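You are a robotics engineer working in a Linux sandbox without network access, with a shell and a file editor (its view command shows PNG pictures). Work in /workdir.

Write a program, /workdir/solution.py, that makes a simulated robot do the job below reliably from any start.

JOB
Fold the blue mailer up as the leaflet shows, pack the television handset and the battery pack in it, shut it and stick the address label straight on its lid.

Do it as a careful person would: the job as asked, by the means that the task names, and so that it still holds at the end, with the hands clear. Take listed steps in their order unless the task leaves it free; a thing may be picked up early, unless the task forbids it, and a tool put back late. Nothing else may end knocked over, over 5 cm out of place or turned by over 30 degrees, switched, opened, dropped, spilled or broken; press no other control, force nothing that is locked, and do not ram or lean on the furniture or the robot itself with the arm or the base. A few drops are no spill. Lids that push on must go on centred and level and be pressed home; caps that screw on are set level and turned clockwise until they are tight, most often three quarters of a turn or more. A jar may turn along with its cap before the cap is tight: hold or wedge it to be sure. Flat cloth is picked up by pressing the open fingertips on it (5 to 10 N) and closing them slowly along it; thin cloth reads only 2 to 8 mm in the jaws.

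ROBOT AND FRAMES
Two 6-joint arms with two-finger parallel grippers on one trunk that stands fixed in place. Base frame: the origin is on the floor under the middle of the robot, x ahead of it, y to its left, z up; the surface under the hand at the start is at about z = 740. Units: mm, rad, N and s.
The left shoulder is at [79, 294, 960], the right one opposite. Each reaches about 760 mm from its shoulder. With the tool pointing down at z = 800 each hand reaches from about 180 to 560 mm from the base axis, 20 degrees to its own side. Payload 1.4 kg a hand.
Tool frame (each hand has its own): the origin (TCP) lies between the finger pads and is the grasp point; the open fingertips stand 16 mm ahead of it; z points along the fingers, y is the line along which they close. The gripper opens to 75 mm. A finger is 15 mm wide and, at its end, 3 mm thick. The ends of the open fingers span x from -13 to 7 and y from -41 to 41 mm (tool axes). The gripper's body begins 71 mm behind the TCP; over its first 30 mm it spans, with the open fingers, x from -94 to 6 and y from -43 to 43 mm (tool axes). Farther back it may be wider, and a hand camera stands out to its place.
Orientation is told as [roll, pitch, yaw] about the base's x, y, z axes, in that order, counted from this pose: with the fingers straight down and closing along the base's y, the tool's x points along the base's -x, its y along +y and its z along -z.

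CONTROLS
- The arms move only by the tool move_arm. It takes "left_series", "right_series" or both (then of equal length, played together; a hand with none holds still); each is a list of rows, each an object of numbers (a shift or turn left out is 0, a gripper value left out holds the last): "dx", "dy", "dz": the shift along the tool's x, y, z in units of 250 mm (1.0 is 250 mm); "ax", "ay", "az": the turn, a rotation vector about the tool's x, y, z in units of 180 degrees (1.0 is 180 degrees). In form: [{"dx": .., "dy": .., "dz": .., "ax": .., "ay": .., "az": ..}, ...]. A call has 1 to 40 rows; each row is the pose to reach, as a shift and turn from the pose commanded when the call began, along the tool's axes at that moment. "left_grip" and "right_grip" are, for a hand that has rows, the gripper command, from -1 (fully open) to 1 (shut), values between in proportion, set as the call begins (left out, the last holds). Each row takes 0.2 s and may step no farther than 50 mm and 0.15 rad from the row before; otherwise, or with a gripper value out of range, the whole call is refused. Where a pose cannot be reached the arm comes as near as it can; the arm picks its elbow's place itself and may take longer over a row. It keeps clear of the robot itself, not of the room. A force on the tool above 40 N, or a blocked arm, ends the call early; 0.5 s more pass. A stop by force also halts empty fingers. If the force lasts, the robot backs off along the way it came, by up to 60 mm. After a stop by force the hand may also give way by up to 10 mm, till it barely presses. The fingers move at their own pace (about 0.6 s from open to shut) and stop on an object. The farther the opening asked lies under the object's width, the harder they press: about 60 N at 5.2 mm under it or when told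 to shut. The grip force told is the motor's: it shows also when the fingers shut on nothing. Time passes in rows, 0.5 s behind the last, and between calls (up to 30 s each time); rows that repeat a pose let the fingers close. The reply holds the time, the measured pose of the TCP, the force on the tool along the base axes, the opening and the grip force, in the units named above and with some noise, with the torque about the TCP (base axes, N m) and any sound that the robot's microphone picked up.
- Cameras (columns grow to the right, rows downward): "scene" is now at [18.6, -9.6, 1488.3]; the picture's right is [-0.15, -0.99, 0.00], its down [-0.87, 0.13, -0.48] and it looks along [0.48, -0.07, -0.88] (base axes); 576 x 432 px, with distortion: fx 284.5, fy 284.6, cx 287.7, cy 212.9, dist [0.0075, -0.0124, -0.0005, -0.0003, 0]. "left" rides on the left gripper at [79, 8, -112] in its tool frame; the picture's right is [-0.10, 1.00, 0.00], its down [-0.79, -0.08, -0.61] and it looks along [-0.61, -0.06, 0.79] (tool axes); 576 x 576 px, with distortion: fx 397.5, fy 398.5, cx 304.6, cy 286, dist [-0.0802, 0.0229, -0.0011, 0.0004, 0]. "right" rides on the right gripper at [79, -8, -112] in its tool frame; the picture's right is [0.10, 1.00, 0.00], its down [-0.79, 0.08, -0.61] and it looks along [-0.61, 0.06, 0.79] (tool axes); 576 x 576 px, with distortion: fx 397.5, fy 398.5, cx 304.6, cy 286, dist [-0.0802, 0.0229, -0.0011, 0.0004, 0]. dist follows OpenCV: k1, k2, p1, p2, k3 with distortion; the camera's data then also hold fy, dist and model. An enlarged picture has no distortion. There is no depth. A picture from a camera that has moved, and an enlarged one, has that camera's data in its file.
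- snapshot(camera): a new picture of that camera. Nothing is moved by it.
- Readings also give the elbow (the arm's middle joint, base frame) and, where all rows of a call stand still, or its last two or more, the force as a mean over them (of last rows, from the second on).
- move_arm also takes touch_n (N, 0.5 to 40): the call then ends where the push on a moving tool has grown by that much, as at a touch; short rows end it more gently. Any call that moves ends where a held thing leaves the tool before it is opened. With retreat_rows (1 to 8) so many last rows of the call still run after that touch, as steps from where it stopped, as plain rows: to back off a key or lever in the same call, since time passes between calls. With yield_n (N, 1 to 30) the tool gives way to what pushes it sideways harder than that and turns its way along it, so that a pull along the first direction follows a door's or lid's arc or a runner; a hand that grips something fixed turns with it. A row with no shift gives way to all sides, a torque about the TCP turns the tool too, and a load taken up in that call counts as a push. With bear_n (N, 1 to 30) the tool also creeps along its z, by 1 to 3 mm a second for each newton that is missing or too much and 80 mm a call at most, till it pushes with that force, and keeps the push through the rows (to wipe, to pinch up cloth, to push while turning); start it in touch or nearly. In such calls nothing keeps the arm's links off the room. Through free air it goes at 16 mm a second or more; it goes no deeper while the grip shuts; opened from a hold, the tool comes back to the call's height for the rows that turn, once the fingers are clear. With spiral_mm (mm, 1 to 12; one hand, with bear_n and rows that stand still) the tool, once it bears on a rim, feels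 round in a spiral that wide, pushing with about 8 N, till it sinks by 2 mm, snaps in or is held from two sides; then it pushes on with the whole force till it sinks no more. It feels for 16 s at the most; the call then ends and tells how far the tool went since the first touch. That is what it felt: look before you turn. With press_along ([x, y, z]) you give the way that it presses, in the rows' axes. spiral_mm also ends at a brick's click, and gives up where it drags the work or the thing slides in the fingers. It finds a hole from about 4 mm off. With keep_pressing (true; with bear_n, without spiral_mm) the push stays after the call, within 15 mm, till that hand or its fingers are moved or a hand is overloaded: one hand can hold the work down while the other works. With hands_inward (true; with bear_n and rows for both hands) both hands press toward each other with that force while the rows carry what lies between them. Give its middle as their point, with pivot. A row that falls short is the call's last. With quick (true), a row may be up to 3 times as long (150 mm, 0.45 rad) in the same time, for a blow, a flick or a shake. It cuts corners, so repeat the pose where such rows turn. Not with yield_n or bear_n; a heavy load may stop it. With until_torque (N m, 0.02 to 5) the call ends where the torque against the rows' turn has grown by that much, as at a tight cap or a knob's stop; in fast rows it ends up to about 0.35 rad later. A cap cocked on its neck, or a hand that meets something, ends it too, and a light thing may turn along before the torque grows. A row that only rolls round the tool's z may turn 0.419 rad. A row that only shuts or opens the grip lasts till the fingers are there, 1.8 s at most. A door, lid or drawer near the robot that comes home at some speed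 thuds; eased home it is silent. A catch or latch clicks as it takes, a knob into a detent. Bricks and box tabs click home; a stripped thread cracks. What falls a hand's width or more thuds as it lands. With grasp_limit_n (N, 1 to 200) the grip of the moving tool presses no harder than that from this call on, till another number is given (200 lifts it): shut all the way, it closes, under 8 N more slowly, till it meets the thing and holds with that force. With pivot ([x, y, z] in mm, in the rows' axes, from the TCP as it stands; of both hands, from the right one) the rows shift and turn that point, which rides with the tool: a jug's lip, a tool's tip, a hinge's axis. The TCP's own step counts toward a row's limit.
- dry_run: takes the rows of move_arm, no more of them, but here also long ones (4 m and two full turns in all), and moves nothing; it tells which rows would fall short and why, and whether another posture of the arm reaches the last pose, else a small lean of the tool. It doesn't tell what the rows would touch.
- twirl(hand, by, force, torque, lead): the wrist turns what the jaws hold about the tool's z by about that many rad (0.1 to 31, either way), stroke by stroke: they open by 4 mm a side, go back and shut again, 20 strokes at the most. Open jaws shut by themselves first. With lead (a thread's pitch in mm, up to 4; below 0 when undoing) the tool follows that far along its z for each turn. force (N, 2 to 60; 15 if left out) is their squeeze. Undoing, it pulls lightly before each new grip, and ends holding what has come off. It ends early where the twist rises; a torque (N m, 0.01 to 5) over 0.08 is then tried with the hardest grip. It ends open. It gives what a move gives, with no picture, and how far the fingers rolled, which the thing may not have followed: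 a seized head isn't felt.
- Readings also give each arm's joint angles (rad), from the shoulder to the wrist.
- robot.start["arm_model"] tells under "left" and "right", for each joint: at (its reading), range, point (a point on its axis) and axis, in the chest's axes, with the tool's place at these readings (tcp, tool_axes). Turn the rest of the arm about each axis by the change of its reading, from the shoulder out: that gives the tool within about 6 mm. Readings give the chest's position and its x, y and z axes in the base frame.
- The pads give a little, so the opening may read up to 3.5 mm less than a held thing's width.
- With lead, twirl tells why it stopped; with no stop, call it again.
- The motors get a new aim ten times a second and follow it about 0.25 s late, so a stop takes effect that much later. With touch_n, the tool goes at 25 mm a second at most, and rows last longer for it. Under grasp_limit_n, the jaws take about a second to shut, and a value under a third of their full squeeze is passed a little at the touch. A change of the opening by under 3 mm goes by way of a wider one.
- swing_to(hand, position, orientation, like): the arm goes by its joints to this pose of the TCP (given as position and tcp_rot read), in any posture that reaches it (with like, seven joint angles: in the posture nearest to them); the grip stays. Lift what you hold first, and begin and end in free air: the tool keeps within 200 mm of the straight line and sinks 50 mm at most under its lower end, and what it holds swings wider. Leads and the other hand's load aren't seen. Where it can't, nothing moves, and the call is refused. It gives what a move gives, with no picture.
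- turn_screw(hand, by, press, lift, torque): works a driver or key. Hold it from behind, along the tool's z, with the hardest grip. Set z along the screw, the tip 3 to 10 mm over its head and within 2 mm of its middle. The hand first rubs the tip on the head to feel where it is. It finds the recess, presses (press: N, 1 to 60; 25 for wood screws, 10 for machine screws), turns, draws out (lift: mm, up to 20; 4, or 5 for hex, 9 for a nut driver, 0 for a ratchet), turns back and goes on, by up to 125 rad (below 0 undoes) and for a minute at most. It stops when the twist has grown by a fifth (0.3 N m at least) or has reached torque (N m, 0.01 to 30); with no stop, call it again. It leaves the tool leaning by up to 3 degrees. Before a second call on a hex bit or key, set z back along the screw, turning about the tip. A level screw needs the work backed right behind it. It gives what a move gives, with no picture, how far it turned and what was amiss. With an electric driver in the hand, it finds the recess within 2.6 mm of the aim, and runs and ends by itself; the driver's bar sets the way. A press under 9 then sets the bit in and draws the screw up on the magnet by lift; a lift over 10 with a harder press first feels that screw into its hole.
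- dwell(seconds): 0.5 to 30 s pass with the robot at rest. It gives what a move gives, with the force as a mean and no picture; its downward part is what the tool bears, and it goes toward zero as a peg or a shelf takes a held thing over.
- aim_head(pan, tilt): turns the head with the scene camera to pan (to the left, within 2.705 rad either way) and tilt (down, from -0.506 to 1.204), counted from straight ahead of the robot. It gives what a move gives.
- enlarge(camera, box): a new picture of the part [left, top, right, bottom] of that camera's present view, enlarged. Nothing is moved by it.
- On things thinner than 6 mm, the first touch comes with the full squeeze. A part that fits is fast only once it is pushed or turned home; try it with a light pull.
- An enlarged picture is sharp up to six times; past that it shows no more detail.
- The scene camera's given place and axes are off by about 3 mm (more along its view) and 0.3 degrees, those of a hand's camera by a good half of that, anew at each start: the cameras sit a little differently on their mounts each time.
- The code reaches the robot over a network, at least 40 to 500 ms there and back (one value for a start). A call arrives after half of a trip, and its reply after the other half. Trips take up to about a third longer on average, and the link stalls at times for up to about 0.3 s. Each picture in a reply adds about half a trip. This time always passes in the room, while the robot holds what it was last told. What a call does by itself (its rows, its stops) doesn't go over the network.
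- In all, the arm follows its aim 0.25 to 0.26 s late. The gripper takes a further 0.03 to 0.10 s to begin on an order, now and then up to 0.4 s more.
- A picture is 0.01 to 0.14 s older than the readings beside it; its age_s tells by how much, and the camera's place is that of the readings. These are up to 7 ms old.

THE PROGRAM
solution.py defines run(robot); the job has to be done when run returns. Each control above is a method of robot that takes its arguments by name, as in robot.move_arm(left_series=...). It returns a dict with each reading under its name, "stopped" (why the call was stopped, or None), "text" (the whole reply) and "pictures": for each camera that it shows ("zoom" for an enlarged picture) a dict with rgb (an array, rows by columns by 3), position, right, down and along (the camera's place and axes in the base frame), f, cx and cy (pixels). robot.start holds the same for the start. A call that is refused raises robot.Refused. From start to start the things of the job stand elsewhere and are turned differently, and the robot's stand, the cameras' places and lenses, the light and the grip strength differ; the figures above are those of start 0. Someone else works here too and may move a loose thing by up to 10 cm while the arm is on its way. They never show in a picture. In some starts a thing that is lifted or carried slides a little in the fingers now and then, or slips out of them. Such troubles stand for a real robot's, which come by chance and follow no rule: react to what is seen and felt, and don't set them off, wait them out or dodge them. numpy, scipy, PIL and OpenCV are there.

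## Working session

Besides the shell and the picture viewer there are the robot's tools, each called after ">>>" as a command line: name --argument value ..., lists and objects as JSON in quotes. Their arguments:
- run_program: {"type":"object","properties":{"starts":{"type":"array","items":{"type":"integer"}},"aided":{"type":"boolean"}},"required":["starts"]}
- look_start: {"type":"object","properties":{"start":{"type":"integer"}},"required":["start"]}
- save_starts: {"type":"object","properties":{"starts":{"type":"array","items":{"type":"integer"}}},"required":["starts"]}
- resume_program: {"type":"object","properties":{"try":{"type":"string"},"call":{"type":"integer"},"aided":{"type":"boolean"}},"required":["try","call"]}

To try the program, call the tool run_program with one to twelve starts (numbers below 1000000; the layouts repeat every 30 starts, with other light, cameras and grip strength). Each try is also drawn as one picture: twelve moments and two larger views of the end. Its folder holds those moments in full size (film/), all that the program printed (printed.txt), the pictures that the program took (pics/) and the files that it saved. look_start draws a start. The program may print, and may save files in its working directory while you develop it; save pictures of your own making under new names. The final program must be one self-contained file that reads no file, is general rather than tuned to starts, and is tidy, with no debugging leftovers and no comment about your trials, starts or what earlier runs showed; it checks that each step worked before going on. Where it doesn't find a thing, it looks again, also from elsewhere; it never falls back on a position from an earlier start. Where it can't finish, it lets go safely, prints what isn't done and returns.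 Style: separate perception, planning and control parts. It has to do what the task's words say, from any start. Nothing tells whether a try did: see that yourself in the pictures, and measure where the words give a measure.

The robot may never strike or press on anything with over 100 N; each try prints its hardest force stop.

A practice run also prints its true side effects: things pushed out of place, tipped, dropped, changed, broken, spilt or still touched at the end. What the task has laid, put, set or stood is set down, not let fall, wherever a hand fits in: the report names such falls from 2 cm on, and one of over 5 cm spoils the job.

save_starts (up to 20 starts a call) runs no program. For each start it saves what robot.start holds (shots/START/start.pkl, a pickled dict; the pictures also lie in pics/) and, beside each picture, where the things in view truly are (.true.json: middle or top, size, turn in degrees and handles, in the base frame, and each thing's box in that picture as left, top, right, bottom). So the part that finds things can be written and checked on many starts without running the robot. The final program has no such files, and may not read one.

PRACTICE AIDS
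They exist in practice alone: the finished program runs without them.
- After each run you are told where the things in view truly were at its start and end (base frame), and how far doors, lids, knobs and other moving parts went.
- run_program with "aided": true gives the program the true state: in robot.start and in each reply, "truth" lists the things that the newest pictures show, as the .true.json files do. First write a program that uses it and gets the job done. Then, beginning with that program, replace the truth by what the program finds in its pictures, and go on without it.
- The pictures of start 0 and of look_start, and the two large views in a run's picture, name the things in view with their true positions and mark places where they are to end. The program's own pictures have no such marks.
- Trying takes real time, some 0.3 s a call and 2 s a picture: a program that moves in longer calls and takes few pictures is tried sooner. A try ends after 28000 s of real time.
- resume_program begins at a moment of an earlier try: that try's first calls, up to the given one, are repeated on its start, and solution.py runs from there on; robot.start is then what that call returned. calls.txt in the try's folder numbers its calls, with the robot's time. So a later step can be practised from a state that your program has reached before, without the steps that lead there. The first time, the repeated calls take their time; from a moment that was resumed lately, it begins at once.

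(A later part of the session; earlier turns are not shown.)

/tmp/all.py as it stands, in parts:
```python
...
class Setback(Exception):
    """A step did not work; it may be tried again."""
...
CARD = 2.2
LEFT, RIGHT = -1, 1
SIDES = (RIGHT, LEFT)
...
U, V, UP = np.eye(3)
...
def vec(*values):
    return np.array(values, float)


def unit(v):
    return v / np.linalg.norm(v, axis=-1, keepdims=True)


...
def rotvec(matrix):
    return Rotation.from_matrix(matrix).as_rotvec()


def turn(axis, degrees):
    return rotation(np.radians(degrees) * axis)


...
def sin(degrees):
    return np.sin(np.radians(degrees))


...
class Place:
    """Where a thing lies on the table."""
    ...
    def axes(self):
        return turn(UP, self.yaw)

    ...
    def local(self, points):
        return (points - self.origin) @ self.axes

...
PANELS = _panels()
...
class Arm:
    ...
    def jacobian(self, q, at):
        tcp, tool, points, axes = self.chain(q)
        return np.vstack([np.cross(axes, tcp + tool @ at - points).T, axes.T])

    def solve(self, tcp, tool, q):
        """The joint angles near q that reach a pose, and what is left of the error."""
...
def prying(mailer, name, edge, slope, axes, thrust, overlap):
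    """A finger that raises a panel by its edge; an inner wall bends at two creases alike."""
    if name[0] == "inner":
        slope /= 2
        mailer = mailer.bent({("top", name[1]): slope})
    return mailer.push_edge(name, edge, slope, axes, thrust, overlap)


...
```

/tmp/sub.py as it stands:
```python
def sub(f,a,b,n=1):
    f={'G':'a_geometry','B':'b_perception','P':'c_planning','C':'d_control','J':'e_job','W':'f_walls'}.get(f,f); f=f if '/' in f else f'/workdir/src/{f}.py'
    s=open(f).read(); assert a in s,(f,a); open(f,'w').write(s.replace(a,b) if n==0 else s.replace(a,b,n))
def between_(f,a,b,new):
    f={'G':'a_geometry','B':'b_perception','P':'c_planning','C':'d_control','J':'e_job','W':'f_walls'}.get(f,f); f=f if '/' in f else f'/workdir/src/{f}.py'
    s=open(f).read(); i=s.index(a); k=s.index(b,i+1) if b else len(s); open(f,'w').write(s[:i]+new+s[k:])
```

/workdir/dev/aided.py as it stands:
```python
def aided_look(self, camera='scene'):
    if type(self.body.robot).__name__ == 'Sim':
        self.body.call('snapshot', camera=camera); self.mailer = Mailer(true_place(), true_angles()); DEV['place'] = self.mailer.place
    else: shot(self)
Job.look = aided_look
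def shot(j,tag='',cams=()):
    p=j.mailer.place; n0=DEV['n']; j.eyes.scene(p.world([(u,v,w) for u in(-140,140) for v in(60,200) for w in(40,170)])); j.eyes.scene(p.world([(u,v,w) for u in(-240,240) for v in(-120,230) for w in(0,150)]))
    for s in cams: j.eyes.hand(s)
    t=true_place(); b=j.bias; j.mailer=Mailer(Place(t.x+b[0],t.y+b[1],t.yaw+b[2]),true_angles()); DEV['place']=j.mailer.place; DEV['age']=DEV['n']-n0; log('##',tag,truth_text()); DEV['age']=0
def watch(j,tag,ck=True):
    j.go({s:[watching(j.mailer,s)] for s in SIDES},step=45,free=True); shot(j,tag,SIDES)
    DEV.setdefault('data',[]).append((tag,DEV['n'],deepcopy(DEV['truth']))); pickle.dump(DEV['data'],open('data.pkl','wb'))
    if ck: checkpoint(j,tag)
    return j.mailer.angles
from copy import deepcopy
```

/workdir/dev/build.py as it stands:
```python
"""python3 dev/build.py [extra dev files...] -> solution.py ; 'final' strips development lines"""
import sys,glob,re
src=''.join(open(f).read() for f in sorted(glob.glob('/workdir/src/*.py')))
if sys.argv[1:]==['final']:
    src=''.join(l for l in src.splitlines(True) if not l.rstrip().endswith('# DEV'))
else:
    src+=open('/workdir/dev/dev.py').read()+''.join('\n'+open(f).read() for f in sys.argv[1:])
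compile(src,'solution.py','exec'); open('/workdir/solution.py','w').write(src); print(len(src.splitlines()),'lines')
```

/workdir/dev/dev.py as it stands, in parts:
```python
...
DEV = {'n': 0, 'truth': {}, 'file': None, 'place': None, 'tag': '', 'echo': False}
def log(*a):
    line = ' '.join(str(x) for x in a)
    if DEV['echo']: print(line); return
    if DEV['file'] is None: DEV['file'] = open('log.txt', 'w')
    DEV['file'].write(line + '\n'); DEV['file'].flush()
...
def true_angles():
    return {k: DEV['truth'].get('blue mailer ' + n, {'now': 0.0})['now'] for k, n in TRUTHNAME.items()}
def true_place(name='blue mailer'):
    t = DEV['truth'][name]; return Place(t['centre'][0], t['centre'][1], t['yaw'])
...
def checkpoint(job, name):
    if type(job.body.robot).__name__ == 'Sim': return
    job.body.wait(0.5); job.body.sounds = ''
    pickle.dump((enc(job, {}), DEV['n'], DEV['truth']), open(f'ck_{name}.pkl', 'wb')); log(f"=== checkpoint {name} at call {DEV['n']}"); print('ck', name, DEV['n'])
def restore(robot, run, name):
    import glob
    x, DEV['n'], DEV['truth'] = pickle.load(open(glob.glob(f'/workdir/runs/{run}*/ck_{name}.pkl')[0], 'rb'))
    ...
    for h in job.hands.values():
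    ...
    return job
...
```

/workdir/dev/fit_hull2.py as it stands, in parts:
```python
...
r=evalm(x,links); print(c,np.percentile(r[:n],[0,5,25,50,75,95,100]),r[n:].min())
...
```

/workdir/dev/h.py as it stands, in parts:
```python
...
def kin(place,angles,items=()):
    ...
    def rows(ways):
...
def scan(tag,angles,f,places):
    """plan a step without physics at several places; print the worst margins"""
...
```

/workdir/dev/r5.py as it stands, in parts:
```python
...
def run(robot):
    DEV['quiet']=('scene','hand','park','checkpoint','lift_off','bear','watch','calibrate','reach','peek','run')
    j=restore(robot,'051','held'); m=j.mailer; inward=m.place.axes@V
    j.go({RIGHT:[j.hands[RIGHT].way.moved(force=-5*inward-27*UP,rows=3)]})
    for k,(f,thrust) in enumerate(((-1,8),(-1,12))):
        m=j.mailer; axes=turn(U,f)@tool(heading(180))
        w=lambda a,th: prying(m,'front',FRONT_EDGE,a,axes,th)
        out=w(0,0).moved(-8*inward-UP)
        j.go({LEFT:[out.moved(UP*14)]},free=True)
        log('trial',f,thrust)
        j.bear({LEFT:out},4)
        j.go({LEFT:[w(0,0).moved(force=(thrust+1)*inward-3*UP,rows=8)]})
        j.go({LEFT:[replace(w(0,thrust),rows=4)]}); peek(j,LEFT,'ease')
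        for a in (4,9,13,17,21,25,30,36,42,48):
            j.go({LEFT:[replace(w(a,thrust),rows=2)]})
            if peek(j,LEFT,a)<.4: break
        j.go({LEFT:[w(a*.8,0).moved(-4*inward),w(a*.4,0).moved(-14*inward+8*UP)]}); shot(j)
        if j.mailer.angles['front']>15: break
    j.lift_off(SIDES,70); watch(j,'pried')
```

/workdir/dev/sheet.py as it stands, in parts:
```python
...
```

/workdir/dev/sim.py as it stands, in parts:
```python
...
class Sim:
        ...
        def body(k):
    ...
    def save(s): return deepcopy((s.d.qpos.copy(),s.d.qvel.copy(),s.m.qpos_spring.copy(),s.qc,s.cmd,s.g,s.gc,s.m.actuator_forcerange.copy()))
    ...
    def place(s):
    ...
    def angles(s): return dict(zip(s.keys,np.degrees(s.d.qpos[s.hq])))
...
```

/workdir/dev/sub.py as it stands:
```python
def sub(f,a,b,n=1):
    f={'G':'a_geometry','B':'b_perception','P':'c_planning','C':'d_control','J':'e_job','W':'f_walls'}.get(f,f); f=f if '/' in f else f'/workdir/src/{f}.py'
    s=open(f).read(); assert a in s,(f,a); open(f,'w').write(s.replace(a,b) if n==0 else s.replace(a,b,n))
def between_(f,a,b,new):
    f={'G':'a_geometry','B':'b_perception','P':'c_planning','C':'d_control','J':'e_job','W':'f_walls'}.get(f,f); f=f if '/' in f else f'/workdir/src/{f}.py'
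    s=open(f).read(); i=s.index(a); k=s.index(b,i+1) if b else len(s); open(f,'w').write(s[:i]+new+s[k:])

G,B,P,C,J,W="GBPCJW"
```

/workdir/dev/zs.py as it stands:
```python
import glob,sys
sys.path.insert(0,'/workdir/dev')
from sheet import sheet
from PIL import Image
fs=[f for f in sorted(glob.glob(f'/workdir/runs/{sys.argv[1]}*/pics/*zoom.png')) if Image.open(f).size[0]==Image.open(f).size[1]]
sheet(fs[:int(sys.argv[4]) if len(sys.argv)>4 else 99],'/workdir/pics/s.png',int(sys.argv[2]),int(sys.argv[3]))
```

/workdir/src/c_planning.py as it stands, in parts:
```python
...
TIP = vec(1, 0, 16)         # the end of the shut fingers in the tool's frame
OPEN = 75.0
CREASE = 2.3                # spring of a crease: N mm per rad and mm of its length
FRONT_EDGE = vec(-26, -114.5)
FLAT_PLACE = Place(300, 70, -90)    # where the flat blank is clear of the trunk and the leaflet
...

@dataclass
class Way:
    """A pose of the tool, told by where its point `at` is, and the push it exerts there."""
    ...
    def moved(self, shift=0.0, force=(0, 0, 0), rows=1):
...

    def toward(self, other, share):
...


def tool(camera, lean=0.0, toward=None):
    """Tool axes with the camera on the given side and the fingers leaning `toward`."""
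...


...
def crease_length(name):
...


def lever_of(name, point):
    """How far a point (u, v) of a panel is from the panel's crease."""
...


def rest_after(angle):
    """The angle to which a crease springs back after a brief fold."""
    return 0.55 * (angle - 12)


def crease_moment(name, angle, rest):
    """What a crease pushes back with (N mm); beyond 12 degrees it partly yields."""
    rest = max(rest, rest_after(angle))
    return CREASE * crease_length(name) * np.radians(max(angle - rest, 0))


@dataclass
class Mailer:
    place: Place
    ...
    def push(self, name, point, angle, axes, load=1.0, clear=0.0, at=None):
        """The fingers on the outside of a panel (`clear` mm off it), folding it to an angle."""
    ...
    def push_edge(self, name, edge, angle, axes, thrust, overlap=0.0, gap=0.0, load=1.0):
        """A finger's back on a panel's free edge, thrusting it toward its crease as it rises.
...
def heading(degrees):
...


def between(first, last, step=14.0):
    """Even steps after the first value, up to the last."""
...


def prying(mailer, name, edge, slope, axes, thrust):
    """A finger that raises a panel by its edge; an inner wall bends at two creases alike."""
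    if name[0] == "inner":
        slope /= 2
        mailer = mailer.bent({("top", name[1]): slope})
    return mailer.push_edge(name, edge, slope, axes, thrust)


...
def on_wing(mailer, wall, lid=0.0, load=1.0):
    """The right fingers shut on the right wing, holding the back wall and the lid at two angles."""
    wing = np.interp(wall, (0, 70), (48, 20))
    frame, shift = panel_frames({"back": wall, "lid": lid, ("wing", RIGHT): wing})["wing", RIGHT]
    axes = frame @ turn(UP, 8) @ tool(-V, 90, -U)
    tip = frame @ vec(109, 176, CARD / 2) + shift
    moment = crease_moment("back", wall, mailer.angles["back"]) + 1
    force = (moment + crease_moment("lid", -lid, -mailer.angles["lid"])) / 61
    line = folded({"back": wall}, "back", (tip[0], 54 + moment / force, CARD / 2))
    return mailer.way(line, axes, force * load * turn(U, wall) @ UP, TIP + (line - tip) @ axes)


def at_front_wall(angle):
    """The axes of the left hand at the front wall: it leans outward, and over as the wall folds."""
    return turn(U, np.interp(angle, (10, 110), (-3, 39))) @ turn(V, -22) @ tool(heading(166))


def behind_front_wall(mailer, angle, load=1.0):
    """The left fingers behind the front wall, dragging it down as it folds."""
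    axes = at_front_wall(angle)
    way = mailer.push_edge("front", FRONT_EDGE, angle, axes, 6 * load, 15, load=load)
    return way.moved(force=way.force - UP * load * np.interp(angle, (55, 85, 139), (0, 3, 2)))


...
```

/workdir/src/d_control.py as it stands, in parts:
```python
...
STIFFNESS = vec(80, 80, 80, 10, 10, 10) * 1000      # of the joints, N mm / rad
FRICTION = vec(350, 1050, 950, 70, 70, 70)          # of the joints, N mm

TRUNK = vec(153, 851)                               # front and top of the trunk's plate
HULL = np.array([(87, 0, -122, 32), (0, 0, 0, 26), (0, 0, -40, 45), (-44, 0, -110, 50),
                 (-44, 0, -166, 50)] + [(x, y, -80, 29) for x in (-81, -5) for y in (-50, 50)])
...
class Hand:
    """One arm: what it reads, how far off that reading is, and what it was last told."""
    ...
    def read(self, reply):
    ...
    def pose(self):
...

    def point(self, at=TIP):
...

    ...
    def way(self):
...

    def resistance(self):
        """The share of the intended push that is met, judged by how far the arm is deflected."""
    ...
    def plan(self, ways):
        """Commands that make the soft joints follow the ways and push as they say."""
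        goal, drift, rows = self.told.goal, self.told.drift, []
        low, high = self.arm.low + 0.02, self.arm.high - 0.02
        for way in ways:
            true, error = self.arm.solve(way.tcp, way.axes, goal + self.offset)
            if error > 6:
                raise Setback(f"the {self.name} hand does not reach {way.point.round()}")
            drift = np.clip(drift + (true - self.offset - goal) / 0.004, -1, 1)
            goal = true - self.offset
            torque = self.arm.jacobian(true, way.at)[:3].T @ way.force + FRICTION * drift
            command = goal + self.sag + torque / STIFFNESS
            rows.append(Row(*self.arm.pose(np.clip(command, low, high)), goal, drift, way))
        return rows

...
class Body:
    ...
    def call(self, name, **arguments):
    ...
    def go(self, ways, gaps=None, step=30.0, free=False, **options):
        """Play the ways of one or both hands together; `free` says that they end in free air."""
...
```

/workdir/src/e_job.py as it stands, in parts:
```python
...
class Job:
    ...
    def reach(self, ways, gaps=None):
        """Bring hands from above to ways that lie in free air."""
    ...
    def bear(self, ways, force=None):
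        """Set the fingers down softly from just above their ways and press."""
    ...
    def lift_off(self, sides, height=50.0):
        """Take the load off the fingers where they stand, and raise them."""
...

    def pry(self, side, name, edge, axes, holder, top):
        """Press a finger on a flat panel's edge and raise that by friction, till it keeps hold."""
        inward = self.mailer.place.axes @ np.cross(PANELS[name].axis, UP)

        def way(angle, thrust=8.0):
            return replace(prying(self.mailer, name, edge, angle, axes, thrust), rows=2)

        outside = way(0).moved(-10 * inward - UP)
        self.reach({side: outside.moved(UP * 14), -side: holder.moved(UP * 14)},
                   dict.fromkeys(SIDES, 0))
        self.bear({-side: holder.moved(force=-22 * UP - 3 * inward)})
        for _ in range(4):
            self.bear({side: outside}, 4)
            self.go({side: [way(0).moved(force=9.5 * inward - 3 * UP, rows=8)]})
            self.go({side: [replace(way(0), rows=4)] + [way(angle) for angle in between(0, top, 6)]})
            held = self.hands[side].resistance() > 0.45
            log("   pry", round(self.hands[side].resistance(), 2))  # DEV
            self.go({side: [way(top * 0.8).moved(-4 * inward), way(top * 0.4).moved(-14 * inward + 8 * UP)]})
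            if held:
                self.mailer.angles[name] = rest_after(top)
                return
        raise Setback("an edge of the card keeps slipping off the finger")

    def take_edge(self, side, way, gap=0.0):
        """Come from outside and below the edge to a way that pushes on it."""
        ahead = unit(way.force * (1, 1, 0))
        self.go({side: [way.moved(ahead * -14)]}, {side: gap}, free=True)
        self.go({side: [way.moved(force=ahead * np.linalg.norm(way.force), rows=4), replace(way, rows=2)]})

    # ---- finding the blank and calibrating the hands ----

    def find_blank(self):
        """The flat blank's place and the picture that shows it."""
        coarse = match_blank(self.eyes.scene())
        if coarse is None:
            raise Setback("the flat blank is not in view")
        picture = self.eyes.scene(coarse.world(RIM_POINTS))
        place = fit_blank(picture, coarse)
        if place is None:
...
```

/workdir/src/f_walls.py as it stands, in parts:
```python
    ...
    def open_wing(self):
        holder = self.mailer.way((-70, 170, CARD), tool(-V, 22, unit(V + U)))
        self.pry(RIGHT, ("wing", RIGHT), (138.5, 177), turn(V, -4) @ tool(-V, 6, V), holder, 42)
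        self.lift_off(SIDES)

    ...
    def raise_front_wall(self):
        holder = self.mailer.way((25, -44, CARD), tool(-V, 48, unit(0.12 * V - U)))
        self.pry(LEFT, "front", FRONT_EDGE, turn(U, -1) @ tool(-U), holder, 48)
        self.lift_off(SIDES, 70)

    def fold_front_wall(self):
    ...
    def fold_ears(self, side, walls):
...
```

```bash
cd /workdir && cat > /tmp/b.py <<'EOF'
exec(open('/workdir/dev/h.py').read())
sim,j=kin(Place(418,72,-89),{'back':81,'lid':-34}); m=j.mailer
def d(side,w,tag):
    h=j.hands[side]; r=h.plan([h.way.toward(w,t) for t in(.25,.5,.75,1,1)])[-1]; q=h.arm.solve(r.tcp,r.axes,r.goal)[0]; t,a=h.arm.pose(r.goal)
    print(tag,np.round(q-r.goal,2).tolist(),round(np.linalg.norm(r.tcp-t)),round(np.linalg.norm(rotvec(a.T@r.axes)),2))
for F in((0,-3,-22),(0,-5,-27)): d(RIGHT,m.way((25,-44,CARD),tool(-V,50,-U),F),F)
d(RIGHT,m.way((25,-44,CARD),tool(-V,48,unit(0.12*V-U)),(0,-3,-22)),'052')
for F in((0,-3,-22),(0,-5,-27),(0,0,-30)): d(RIGHT,m.way((25,-44,CARD),tool(-V,38,-U),F),('38',F))
for T in(8,9.5,13): d(LEFT,m.way((-26,-117,0),tool(-U),(0,T,-3)),T)
EOF
python3 /tmp/b.py; grep -l "blocked" runs/*/log.txt runs/*/printed.txt 2>/dev/null
```

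```text
(0, -3, -22) [0.02, 0.14, 0.06, 0.18, 0.23, -0.07] 133 0.41
(0, -5, -27) [0.03, 0.17, 0.08, 0.25, 0.27, -0.09] 167 0.53
052 [0.02, 0.14, 0.06, 0.23, 0.2, -0.07] 141 0.45
('38', (0, -3, -22)) [0.02, 0.14, 0.06, 0.16, 0.2, -0.05] 128 0.39
('38', (0, -5, -27)) [0.03, 0.17, 0.09, 0.22, 0.23, -0.07] 162 0.51
('38', (0, 0, -30)) [0.0, 0.18, 0.07, 0.14, 0.32, -0.08] 158 0.49
8 [-0.02, 0.01, -0.04, -0.16, 0.09, -0.04] 56 0.21
9.5 [-0.02, 0.01, -0.04, -0.18, 0.11, -0.05] 67 0.25
13 [-0.03, -0.0, -0.06, -0.24, 0.16, -0.07] 91 0.34
runs/053_start19/log.txt
runs/053_start19/printed.txt
```

```bash
cd /workdir && cat > /tmp/e.py <<'EOF'
exec(open('/workdir/dev/sub.py').read())
sub(C,'''            torque = self.arm.jacobian(true, way.at)[:3].T @ way.force + FRICTION * drift
            command = goal + self.sag + torque / STIFFNESS
''','''            jacobian = self.arm.jacobian(true, way.at)
            bend = jacobian[:3].T @ way.force / STIFFNESS
            strain = np.linalg.norm((jacobian @ bend).reshape(2, 3), axis=1) / MOST_BEND
            command = goal + self.sag + bend / max(*strain, 1) + FRICTION * drift / STIFFNESS
''')
sub(C,'''
TRUNK = vec(''','''MOST_BEND = vec(142, 0.43)                          # mm, rad: beyond it an arm counts as blocked

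TRUNK = vec(''')
s=open('/workdir/dev/r5.py').read().replace("    j.go({RIGHT:[j.hands[RIGHT].way.moved(force=-5*inward-27*UP,rows=3)]})\n","").replace("(-1,12)","(-1,11)"); open('/workdir/dev/r5.py','w').write(s)
EOF
python3 /tmp/e.py; python3 /tmp/b.py; python3 dev/build.py dev/aided.py dev/r5.py
```

```text
(0, -3, -22) [0.02, 0.14, 0.06, 0.18, 0.23, -0.07] 133 0.41
(0, -5, -27) [0.02, 0.14, 0.06, 0.2, 0.22, -0.07] 136 0.43
052 [0.02, 0.13, 0.06, 0.22, 0.19, -0.06] 135 0.43
('38', (0, -3, -22)) [0.02, 0.14, 0.06, 0.16, 0.2, -0.05] 128 0.39
('38', (0, -5, -27)) [0.02, 0.14, 0.07, 0.18, 0.19, -0.05] 133 0.41
('38', (0, 0, -30)) [0.0, 0.15, 0.06, 0.12, 0.27, -0.06] 133 0.41
8 [-0.02, 0.01, -0.04, -0.16, 0.09, -0.04] 56 0.21
9.5 [-0.02, 0.01, -0.04, -0.18, 0.11, -0.05] 67 0.25
13 [-0.03, -0.0, -0.06, -0.24, 0.16, -0.07] 91 0.34
1548 lines
```

>>> resume_program --try "051_start19" --call 127 --aided true

```text
start 19: the program ran to its end; ended at 308 s after 43 calls; force stops 0; side effects: none; picture: runs/054_start19/film.png
truly, at the start (base frame, mm): blue mailer middle [344.0, -33.0, 741.0], turned -100.0 degrees; television handset middle [586.0, 404.0, 749.0], turned -23.0 degrees; blue mailer inside top [348.0, -34.0, 743.0], turned -100.0 degrees; battery pack middle [577.0, 236.0, 748.0], turned 178.0 degrees; address label middle [426.0, -299.0, 815.0], turned -80.0 degrees; blue mailer right outer wall middle [321.0, -160.0, 741.0], turned to -0.0 degrees (shut 90.0, open 0.0); blue mailer right front ear middle [241.0, -135.0, 741.0], turned to -0.0 degrees (shut 90.0, open 0.0); blue mailer right wall top middle [315.0, -193.0, 741.0], turned to 0.0 degrees (shut 90.0, open 0.0); blue mailer front wall middle [261.0, -18.0,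 741.0], turned to -0.0 degrees (shut 90.0, open 0.0); blue mailer right back ear middle [405.0, -165.0, 741.0], turned to 0.0 degrees (shut 90.0, open 0.0); blue mailer right inner wall middle [310.0, -226.0, 741.0], turned to 0.0 degrees (shut 90.0, open 0.0); blue mailer back wall middle [427.0, -48.0, 741.0], turned to -0.0 degrees (shut 90.0, open 0.0); blue mailer left front ear middle [283.0, 98.0, 741.0], turned to -0.0 degrees (shut 90.0, open 0.0); blue mailer left inner wall middle [379.0, 160.0, 741.0], turned to 0.0 degrees (shut 90.0, open 0.0); blue mailer left wall top middle [373.0, 127.0, 741.0], turned to 0.0 degrees (shut 90.0, open 0.0); blue mailer left outer wall middle [367.0, 94.0, 741.0], turned to -0.0 degrees (shut 90.0, open 0.0)
truly, at the end (base frame, mm): blue mailer middle [427.0, 67.0, 741.0], turned -93.0 degrees; television handset middle [586.0, 404.0, 749.0], turned -23.0 degrees; blue mailer inside top [431.0, 67.0, 743.0], turned -93.0 degrees; battery pack middle [577.0, 236.0, 748.0], turned 178.0 degrees; address label middle [426.0, -299.0, 815.0], turned -80.0 degrees; blue mailer right inner wall middle [415.0, -129.0, 742.0], turned to -0.0 degrees (shut 90.0, open 0.0); blue mailer left inner wall middle [438.0, 263.0, 743.0], turned to -0.0 degrees (shut 90.0, open 0.0); blue mailer left wall top middle [436.0, 230.0, 742.0], turned to 0.2 degrees (shut 90.0, open 0.0); blue mailer right wall top middle [417.0, -95.0, 742.0], turned to 0.5 degrees (shut 90.0, open 0.0); label feeder middle [465.0, -292.0, 777.0], turned -80.0 degrees; blue mailer left outer wall middle [434.0, 196.0, 742.0], turned to 0.8 degrees (shut 90.0, open 0.0); blue mailer right outer wall middle [419.0, -62.0, 742.0], turned to 0.0 degrees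 (shut 90.0, open 0.0); blue mailer left front ear middle [351.0, 191.0, 742.0], turned to 0.4 degrees (shut 90.0, open 0.0); blue mailer right lid wing middle [517.0, -46.0, 845.0], turned to 24.8 degrees (shut 90.0, open 0.0); blue mailer right front ear middle [337.0, -46.0, 742.0], turned to 0.5 degrees (shut 90.0, open 0.0); blue mailer right back ear middle [485.0, -54.0, 769.0], turned to -14.3 degrees (shut 90.0, open 0.0)
truly, parts that move: blue mailer right outer wall turns from 90 (shut) to 0 (open) degrees: -0 at the start, -0 to 0.1 on the way, 0 at the end; blue mailer right front ear turns from 90 (shut) to 0 (open) degrees: -0 at the start, -0 to 0.5 on the way, 0.5 at the end; blue mailer right wall top turns from 90 (shut) to 0 (open) degrees: 0 at the start, 0 to 0.6 on the way, 0.5 at the end; blue mailer front wall turns from 90 (shut) to 0 (open) degrees: -0 at the start, -0 to 12.8 on the way, 0.4 at the end; blue mailer right back ear turns from 90 (shut) to 0 (open) degrees: 0 at the start, -14.3 to 0 on the way, -14.3 at the end; blue mailer right inner wall turns from 90 (shut) to 0 (open) degrees: 0 at the start, 0 to 0 on the way, -0 at the end; blue mailer back wall turns from 90 (shut) to 0 (open) degrees: -0 at the start, -0 to 80.8 on the way, 78.9 at the end; blue mailer left front ear turns from 90 (shut) to 0 (open) degrees: -0 at the start, -0 to 0.4 on the way, 0.4 at the end
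ck pried 170
```

```bash
cd /workdir && cut -c1-170 runs/054*/log.txt; python3 dev/zs.py 054 7 210
```

```text
restored right [-0.1 -0.1 -0.1]
restored left [ 0.   0.1 -0.3]
trial -1 8
    ease [ -28.4 -108.3   -0. ] [ -3. -10.  -0.] F= 0.7 x 421.0 res 0.96
    4 [ -28.1 -107.4    3.6] [-0. -7. -3.] F= 3.8 x 421.0 res 0.96
    9 [ -28.3 -106.9    7.6] [-1. -8. -3.] F= 7.3 x 421.0 res 0.96
    13 [ -28.3 -106.3   10.8] [-1. -8. -4.] F= 10.4 x 421.0 res 0.97
    17 [ -28.4 -105.5   13.3] [-1. -7. -4.] F= 12.8 x 421.0 res 0.98
    21 [ -6.5 -53.6  37.1] [ 1.  1. -1.] F= 0.0 x 421.0 res 0.11
##  box(421,70,-90,t0) B=80 L=-34 Rbe=-14 Rw=25 Lbe=-14?
trial -1 11
    ease [ -29.6 -103.2    0.3] [ -4. -11.   1.] F= 0.2 x 426.0 res 0.87
    4 [ -29.4 -102.6    4.7] [-1. -9. -3.] F= 4.0 x 426.0 res 0.88
    9 [ -29.3 -101.6    9. ] [-2. -8. -4.] F= 8.0 x 426.0 res 0.88
    13 [ -29.2 -101.2   11.5] [-2. -9. -4.] F= 10.4 x 427.0 res 0.88
    17 [ -29.5 -100.5   13.6] [-2. -9. -4.] F= 12.6 x 427.0 res 0.89
    21 [ -3.3 -39.7  41.7] [ 1.  1. -2.] F= 0.4 x 427.0 res 0.1
##  box(427,67,-93,t0) B=79 L=-34 Rbe=-14 Rw=25 Lbe=-14?
## pried box(427,67,-93,t0) B=79? L=-34? Rbe=-14 Rw=25 Lbe=-14?
=== checkpoint pried at call 170
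real time 154
```

```bash
cd /workdir && python3 - <<'EOF'
import glob,numpy as np
from PIL import Image
fs=[f for f in sorted(glob.glob('/workdir/runs/054*/pics/*zoom.png')) if Image.open(f).size[0]==Image.open(f).size[1]]
ims=[]
for f in fs[:5]+fs[6:11]:
    a=np.array(Image.open(f).convert('RGB')).astype(float); n=a.shape[0]
    c=a[int(n*.5):int(n*.85),int(n*.42):int(n*.77)]
    ims.append(np.array(Image.fromarray((255*(c/110).clip(0,1)**.6).astype(np.uint8)).resize((300,300),Image.LANCZOS)))
Image.fromarray(np.vstack([np.hstack(ims[:5]),np.hstack(ims[5:])])).save('/workdir/pics/s.png')
EOF
```

```text
(no output)
```

View /workdir/pics/s.png

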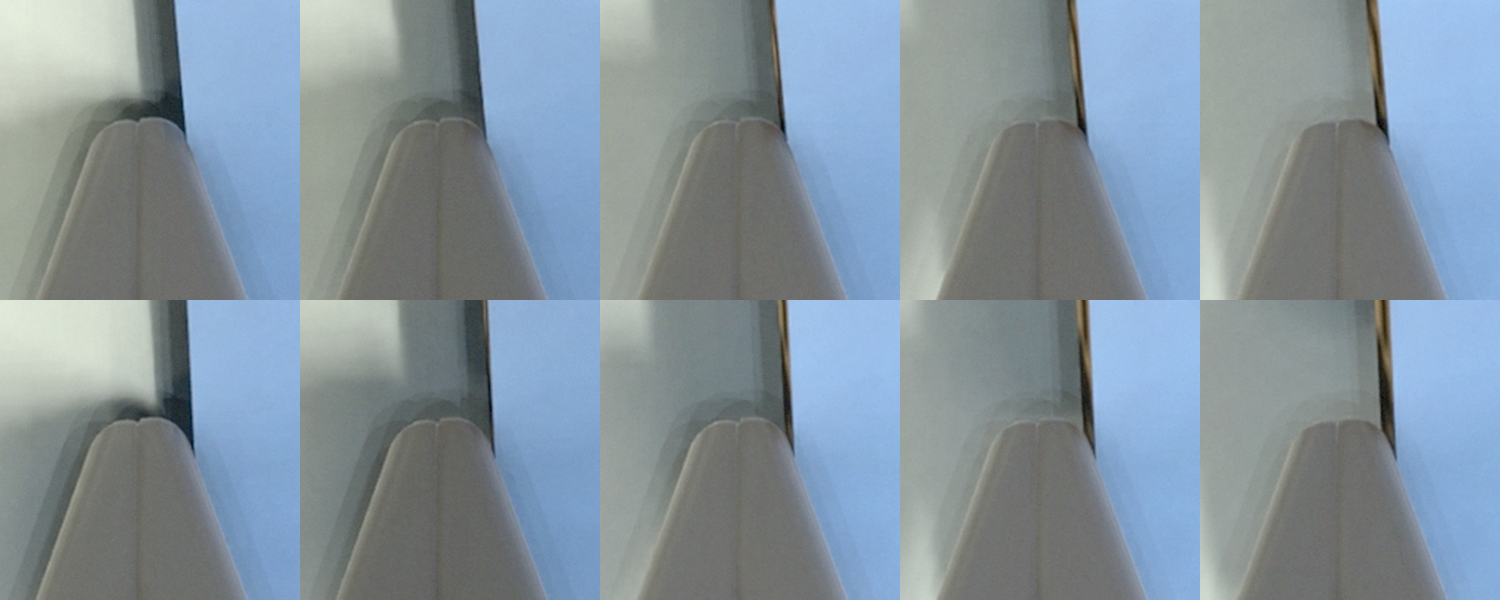

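```bash
cd /workdir && cat > dev/r5.py <<'EOF'
def peek(j,side,tag,half=50,pic=True):
    h=j.hands[side]; c=(296,218)
    if pic: j.body.call('enlarge',camera=h.name,box=[c[0]-half,c[1]-half,c[0]+half,c[1]+half])
    P=j.mailer.place
    log('   ',tag,P.local(h.point(h.way.at)).round(1),(h.force@P.axes).round(),'F=',true_angles()['front'],'x',true_place().x,'res',round(h.resistance(),2))
    return h.resistance()
@guarded
def run(robot):
    DEV['quiet']=('scene','hand','park','checkpoint','lift_off','bear','watch','calibrate','reach','peek','run')
    j=restore(robot,'046','shift'); m=j.mailer; inward=m.place.axes@V
    H=m.way((14,-44,CARD),tool(-V,44,-U),(0,0,-22))
    for k,(f,thrust,gap) in enumerate(((5,9,30),(-1,14,0))):
        m=j.mailer; axes=turn(U,f)@tool(heading(180)); s=np.sign(V@axes[:,1]); at=TIP+vec(0,-s*gap/2 if gap else 3*s,0)
        def w(a,th):
            x=m.push('front',vec(-20,-114.5),a,axes,np.interp(a,(15,48),(2.2,1.2)),at=at); return x.moved(force=x.force+m.place.axes@turn(U,-a)@V*th)
        out=w(0,0).moved(-8*inward-UP)
        if k==0:
            j.reach({LEFT:out.moved(UP*14),RIGHT:H.moved(UP*14)},{LEFT:gap,RIGHT:0}); j.bear({RIGHT:H}); checkpoint(j,'held')
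        else: j.go({LEFT:[out.moved(UP*14)]},{LEFT:gap},free=True)
        log('trial',f,thrust)
        j.bear({LEFT:out},4)
        j.go({LEFT:[w(0,0).moved(force=thrust*inward-4*UP,rows=10)],RIGHT:[H.moved(force=H.force-.6*thrust*inward)]})
        j.go({LEFT:[replace(w(0,thrust),rows=4)]}); peek(j,LEFT,'ease')
        for a in (6,12,16,20,26,33,40,48):
            j.go({LEFT:[replace(w(a,thrust),rows=2)]})
            if peek(j,LEFT,a)<.4: break
        j.go({LEFT:[w(a*.8,0).moved(-4*inward),w(a*.4,0).moved(-14*inward+8*UP)],RIGHT:[H]}); shot(j)
        if j.mailer.angles['front']>15: break
    j.lift_off(SIDES,70); watch(j,'pried')
EOF
python3 dev/build.py dev/aided.py dev/r5.py
```

```text
1552 lines
```

>>> resume_program --try "046_start19" --call 124 --aided true

```text
start 19: the program ran to its end; ended at 310 s after 47 calls; force stops 0; side effects: none; picture: runs/055_start19/film.png
truly, at the start (base frame, mm): blue mailer middle [344.0, -33.0, 741.0], turned -100.0 degrees; television handset middle [586.0, 404.0, 749.0], turned -23.0 degrees; blue mailer inside top [348.0, -34.0, 743.0], turned -100.0 degrees; battery pack middle [577.0, 236.0, 748.0], turned 178.0 degrees; address label middle [426.0, -299.0, 815.0], turned -80.0 degrees; blue mailer right outer wall middle [321.0, -160.0, 741.0], turned to -0.0 degrees (shut 90.0, open 0.0); blue mailer right front ear middle [241.0, -135.0, 741.0], turned to -0.0 degrees (shut 90.0, open 0.0); blue mailer right wall top middle [315.0, -193.0, 741.0], turned to 0.0 degrees (shut 90.0, open 0.0); blue mailer front wall middle [261.0, -18.0, 741.0], turned to -0.0 degrees (shut 90.0, open 0.0); blue mailer right back ear middle [405.0, -165.0, 741.0], turned to 0.0 degrees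 (shut 90.0, open 0.0); blue mailer right inner wall middle [310.0, -226.0, 741.0], turned to 0.0 degrees (shut 90.0, open 0.0); blue mailer back wall middle [427.0, -48.0, 741.0], turned to -0.0 degrees (shut 90.0, open 0.0); blue mailer left front ear middle [283.0, 98.0, 741.0], turned to -0.0 degrees (shut 90.0, open 0.0); blue mailer left inner wall middle [379.0, 160.0, 741.0], turned to 0.0 degrees (shut 90.0, open 0.0); blue mailer left wall top middle [373.0, 127.0, 741.0], turned to 0.0 degrees (shut 90.0, open 0.0); blue mailer left outer wall middle [367.0, 94.0, 741.0], turned to -0.0 degrees (shut 90.0, open 0.0)
truly, at the end (base frame, mm): blue mailer middle [424.0, 71.0, 741.0], turned -91.0 degrees; television handset middle [586.0, 404.0, 749.0], turned -23.0 degrees; blue mailer inside top [428.0, 71.0, 743.0], turned -91.0 degrees; battery pack middle [577.0, 236.0, 748.0], turned 178.0 degrees; address label middle [426.0, -299.0, 815.0], turned -80.0 degrees; blue mailer left inner wall middle [428.0, 267.0, 742.0], turned to -0.0 degrees (shut 90.0, open 0.0); blue mailer right inner wall middle [420.0, -125.0, 743.0], turned to -0.0 degrees (shut 90.0, open 0.0); blue mailer left wall top middle [428.0, 234.0, 742.0], turned to 0.4 degrees (shut 90.0, open 0.0); blue mailer right wall top middle [420.0, -92.0, 742.0], turned to 0.5 degrees (shut 90.0, open 0.0); label feeder middle [465.0, -292.0, 777.0], turned -80.0 degrees; blue mailer left outer wall middle [427.0, 200.0, 742.0], turned to 0.4 degrees (shut 90.0, open 0.0); blue mailer right outer wall middle [421.0, -58.0, 742.0], turned to 0.7 degrees (shut 90.0, open 0.0); blue mailer left front ear middle [344.0, 191.0, 746.0], turned to 0.3 degrees (shut 90.0, open 0.0); blue mailer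 right lid wing middle [516.0, -39.0, 846.0], turned to 24.7 degrees (shut 90.0, open 0.0); blue mailer right front ear middle [339.0, -46.0, 746.0], turned to 0.5 degrees (shut 90.0, open 0.0); blue mailer left back ear middle [491.0, 187.0, 769.0], turned to -14.3 degrees (shut 90.0, open 0.0)
truly, parts that move: blue mailer right outer wall turns from 90 (shut) to 0 (open) degrees: -0 at the start, -0 to 0.7 on the way, 0.7 at the end; blue mailer right front ear turns from 90 (shut) to 0 (open) degrees: -0 at the start, -0 to 0.5 on the way, 0.5 at the end; blue mailer right wall top turns from 90 (shut) to 0 (open) degrees: 0 at the start, 0 to 0.6 on the way, 0.5 at the end; blue mailer front wall turns from 90 (shut) to 0 (open) degrees: -0 at the start, -0 to 27.3 on the way, 8.2 at the end; blue mailer right back ear turns from 90 (shut) to 0 (open) degrees: 0 at the start, -14.3 to 0 on the way, -14.3 at the end; blue mailer right inner wall turns from 90 (shut) to 0 (open) degrees: 0 at the start, 0 to 0 on the way, -0 at the end; blue mailer back wall turns from 90 (shut) to 0 (open) degrees: -0 at the start, -0 to 80.8 on the way, 79.8 at the end; blue mailer left front ear turns from 90 (shut) to 0 (open) degrees: -0 at the start, -0 to 0.3 on the way, 0.3 at the end
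ck held 127
ck pried 171
```

```bash
cd /workdir && cut -c1-170 runs/055*/log.txt; python3 dev/zs.py 055 7 210
```

```text
restored right [0.4 0.2 0.1]
restored left [-0.2  0.5 -0.7]
   NEAR {'arms': (6, 16, '5[-54,-4,-30]>5[89,0,-35]')}
=== checkpoint held at call 127
trial 5 9
    ease [ -20.2 -110.5   -0.2] [ -2. -11.   1.] F= 0.2 x 419.0 res 0.97
    6 [ -20.  -109.8    5.9] [-1. -9. -3.] F= 5.4 x 419.0 res 0.97
    12 [ -20.2 -108.5   11.8] [-0. -9. -4.] F= 11.2 x 419.0 res 0.97
    16 [ -20.2 -107.5   15.6] [ -0. -10.  -5.] F= 14.7 x 419.0 res 0.97
    20 [  0.1 -44.2  44.3] [-1. -1. -1.] F= 0.0 x 419.0 res 0.1
##  box(419,72,-89,t0) B=81 L=-34 Rbe=-14 Rw=25 Lbe=-14?
trial -1 14
    ease [ -20.4 -104.6    1.3] [ -5. -15.   1.] F= 1.5 x 423.0 res 0.91
    6 [ -20.3 -103.1    7. ] [ -1. -12.  -3.] F= 6.4 x 423.0 res 0.91
    12 [ -20.3 -102.    12.7] [ -0. -11.  -3.] F= 11.7 x 423.0 res 0.91
    16 [ -20.6 -101.2   15.2] [ -1. -12.  -3.] F= 14.1 x 423.0 res 0.92
    20 [ -20.7 -100.4   17.1] [ -3. -13.  -4.] F= 16.0 x 424.0 res 0.93
    26 [-20.6 -98.2  22.8] [ -2. -12.  -2.] F= 21.6 x 424.0 res 0.93
    33 [-20.8 -95.4  28. ] [ -0. -13.  -1.] F= 27.3 x 424.0 res 0.93
    40 [  5.7 -15.2  54.2] [-1.  0. -2.] F= 8.2 x 424.0 res 0.09
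##  box(424,71,-91,t0) F=8 B=80 L=-34 Rbe=-14 Rw=25 Lbe=-14?
## pried box(424,71,-91,t0) F=8? B=80? L=-34? Rbe=-14? Rw=25 Lbe=-14
=== checkpoint pried at call 171
real time 157
```

```bash
cd /workdir && cut -c1-190 runs/043*/log.txt | grep -v NEAR | head -48
```

```text
restored right [-0.1 -0.2  0.1]
restored left [-0.2 -0.2 -0.8]
[51] stroke<pry t=94 |r[130 176  -2] F[11 -6  2] g0 box(301,71,-89,t0)
[52] stroke<pry t=98 |r[ 86 179  32] F[-2  4  0] g0 Rw=6
[53] stroke<pry t=99 |r[155 176   8] F[-3  6  0] g0
##  box(301,71,-89,t0) Rw=6
[57] stroke<pry t=105 |r[133 177  -2] F[ 9 -5  3] g0 box(301,72,-89,t0)
[58] stroke<pry t=111 |r[107 178  40] F[ 8 -5  3] g0 Rw=64
[59] stroke<pry t=113 |r[158 179  11] F[-2  5  0] g0 Rw=30
##  box(301,72,-89,t0) Rw=30
## wing box(301,72,-89,t0) Rw=30
[67] grip_wing<raise_lid t=127 |r[ 98 182  20] F[ 2 -7  1] g42
[68] grip_wing<raise_lid t=129 |r[ 99 182  20] F[0 6 0] g2 Rw=47
[69] raise_lid<run t=134 |r[107  49 129] F[3 6 2] g2 B=91 L=-9 Rw=20
[70] raise_lid<run t=140 box(300,72,-89,t0)
[71] raise_lid<run t=141 |r[107  80 125] F[2 0 2] g2 B=71 L=5
[72] release_wing<raise_lid t=143 |r[106 133 102] F[ 1 -5  0] g2 B=47 Rw=28
[73] release_wing<raise_lid t=145 |r[106 133 101] F[ 1 -2  1] g30
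[74] release_wing<raise_lid t=146 |r[149 116 121] F[-1  5 -1] g30
## lid0 box(300,72,-89,t0) B=47? Rw=28
[83] slide<shift_to t=164 |r[135 122   2] F[ 0 -3  4] g0 |l[-127  121    2] F[ 0 -2  2] g0 box(407,72,-89,t0)
[84] slide<shift_to t=166 |r[133 115   3] F[-2  4  0] g0 |l[-124  117    3] F[0 3 0] g0 box(404,71,-90,t0)
[85] slide<shift_to t=167 |r[132 103   3] F[-2  2  0] g0 |l[-125  109    3] F[ 0  3 -1] g0 box(399,72,-91,t0)
## lid box(398,72,-91,t0) B=47? Rw=28?
=== checkpoint lid at call 92
[95] grip_wing<fold_back_wall t=187 |r[106 130  98] F[ 2 -6  1] g42 box(398,72,-91,t0) B=41
[96] grip_wing<fold_back_wall t=190 |r[107 131  98] F[ 1 -3  1] g2 B=44 L=2 Rw=30
[97] fold_back_wall<run t=193 |r[110  -2  94] F[ 4  6 15] g2 |l[ 12 -34   0] F[-1 -4 19] g0 B=144 L=-64 Rbe=-19 Rw=19
[98] crease<fold_back_wall t=201 |r[110  -2  91] F[4 4 8] g2 B=149 L=-70 Rbe=-35 Rw=20 Lbe=-35
[99] crease<fold_back_wall t=207 box(398,73,-91,t0) L=-71 Rbe=-38 Lbe=-38
[100] fold_back_wall<run t=209 |r[110  38 108] F[ 3 -1  2] g2 B=127 L=-66 Rbe=-19 Rw=19
[101] release_wing<fold_back_wall t=211 |r[110  88 117] F[2 0 2] g2 B=87 L=-33
[102] release_wing<fold_back_wall t=213 |r[111  88 117] F[-1  0  0] g30 B=84 L=-34 Rw=23
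[103] release_wing<fold_back_wall t=214 |r[155  80 129] F[-1  3 -1] g30
## back box(398,73,-91,t0) B=84? L=-34? Rbe=-19? Rw=23 Lbe=-19?
=== checkpoint back at call 110
[114] stroke<pry t=237 |l[  34 -117    0] F[-2 -6  1] g0
      > left hand out of reach, approached as far as the arm can: row 4 (row 4: the arm would meet the other arm; short by 6.0 mm and 0.017 rad) box(399,73,-91,t0) Lbe=-19
Traceback (most recent call last):
  File "solution.py", line 1434, in run
    try: f(robot)
         ~^^^^^^^
  File "solution.py", line 1523, in run
    j.fold_front_wall()
    ~~~~~~~~~~~~~~~~~^^
  File "solution.py", line 1315, in fold_front_wall
    self.pry(LEFT, "front", FRONT_EDGE, turn(U, -3) @ tool(heading(145)), holder, 17)
    ~~~~~~~~^^^^^^^^^^^^^^^^^^^^^^^^^^^^^^^^^^^^^^^^^^^^^^^^^^^^^^^^^^^^^^^^^^^^^^^^^
```

```bash
cd /workdir && cat > /tmp/e.py <<'EOF'
exec(open('/workdir/dev/sub.py').read())
between_(P,'def rest_after(','@dataclass\nclass Mailer','''def rest_after(angle):
    """The angle to which a crease springs back after a brief fold."""
    return 0.55 * (angle - CREASE_GIVES)


def crease_moment(name, angle, rest):
    """What a crease pushes back with (N mm): a spring up to its farthest fold, then it gives."""
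    farthest = CREASE_GIVES + max(rest / 0.55, rest)
    share = np.clip((angle - rest) / (farthest - rest), 0, 1)
    return crease_length(name) * share * (1.3 + 0.0105 * max(angle, farthest))


''')
sub(P,'CREASE = 2.3                # spring of a crease: N mm per rad and mm of its length\n','CREASE_GIVES = 15.0         # the angle from which a fresh crease keeps some of its fold\n')
sub(P,'force = (moment + crease_moment("lid", -lid, -mailer.angles["lid"])) / 61','force = (moment + 0.7 * crease_moment("lid", -lid, -mailer.angles["lid"])) / 61')
between_(J,'    def pry(self','    def take_edge','''    def pry(self, side, name, edge, axes, holder, top):
        """Raise a flat panel by friction on its edge: a little at first, then with a better hold."""
        inward = self.mailer.place.axes @ np.cross(PANELS[name].axis, UP)
        thrust = 5 + 2 * crease_moment(name, CREASE_GIVES, 0) / lever_of(name, edge)
        holder = holder.moved(force=-22 * UP)
        outside = prying(self.mailer, name, edge, 0, axes, 0).moved(-9 * inward - UP)
        self.reach({side: outside.moved(UP * 14), -side: holder.moved(UP * 14)},
                   dict.fromkeys(SIDES, 0))
        self.bear({-side: holder})
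        self.mailer.angles[name] = 0.0
        for _ in range(7):
            rest = self.mailer.angles[name]
            angles = between(0, 29, 6) if rest == 0 else between(rest, top, 7)
            overlap = lever_of(name, edge) * sin(rest)
            ways = [replace(prying(self.mailer, name, edge, angle, axes,
                                   thrust * (0.7 if rest else 1), overlap), rows=2)
                    for angle in (rest, *angles)]
            self.bear({side: outside}, 4)
            held = self.stroke(side, ways, holder, inward)
            if held and rest:
                self.mailer.angles[name] = rest_after(top)
                return
            self.mailer.angles[name] = 6.0 * held
        raise Setback("an edge of the card keeps slipping off the finger")

    def stroke(self, side, ways, holder, inward):
        """Press a finger on an edge, take it up the ways and back; tell whether it kept hold."""
        press = ways[0].force
        self.go({side: [ways[0].moved(force=press - 4 * UP, rows=9)],
                 -side: [holder.moved(force=holder.force - 0.65 * press)]})
        self.go({side: ways[:1] + ways})
        held = self.hands[side].resistance() > 0.5
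        log("   stroke", round(self.hands[side].resistance(), 2))  # DEV
        self.go({side: [ways[-2].moved(-4 * inward), ways[len(ways) // 2].moved(-16 * inward + 3 * UP)],
                 -side: [holder]})
        return held

''')
sub(P,'def prying(mailer, name, edge, slope, axes, thrust):','def prying(mailer, name, edge, slope, axes, thrust, overlap=0.0):')
sub(P,'return mailer.push_edge(name, edge, slope, axes, thrust)','return mailer.push_edge(name, edge, slope, axes, thrust, overlap)')
sub(W,'''(25, -44, CARD), tool(-V, 48, unit(0.12 * V - U)))
        self.pry(LEFT, "front", FRONT_EDGE, turn(U, -1) @ tool(-U), holder, 48)''','''(16, -44, CARD), tool(-V, 44, unit(0.1 * V - U)))
        self.pry(LEFT, "front", vec(-20, -114.5), turn(U, 2) @ tool(-U), holder, 54)''')
sub(W,'holder, 42)','holder, 50)')
sub(P,'np.interp(angle, (10, 110), (-3, 39))','np.interp(angle, (20, 110), (8, 39))')
sub(P,'axes, 6 * load, 15, load=load)','axes, 7 * load, 15, load=load)')
EOF
python3 /tmp/e.py && cat > dev/r5.py <<'EOF'
@guarded
def run(robot):
    DEV['quiet']=('scene','hand','park','checkpoint','lift_off','bear','watch','calibrate','reach')
    j=restore(robot,'046','shift')
    j.raise_front_wall(); watch(j,'pried')
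    j.fold_front_wall()
    if watch(j,'front')['front']<70: return
    for s in (LEFT,RIGHT): j.fold_ears(s,('front','back')); shot(j)
    A=watch(j,'ears')
EOF
cat > /tmp/k.py <<'EOF'
exec(open('/workdir/dev/h.py').read())
Hand.resistance=lambda s:1
PL=[(x,70,-90) for x in(395,415,430)]
scan('pry',{'back':81,'lid':-34},lambda j:j.raise_front_wall(),PL)
scan('fold',{'back':81,'lid':-34,'front':21},lambda j:j.fold_front_wall(),PL)
EOF
python3 /tmp/k.py; python3 dev/build.py dev/aided.py dev/r5.py
```

```text
pry (395, 70, -90):  arms=2 5[-54,-4,-30]>5[89,0,-35] | (415, 70, -90):  arms=2 5[-54,-4,-30]>5[89,0,-35] | (430, 70, -90):  arms=2 5[-54,-4,-30]>5[89,0,-35]
fold (395, 70, -90):  left trunk=3 | (415, 70, -90):   | (430, 70, -90):  
1547 lines
```

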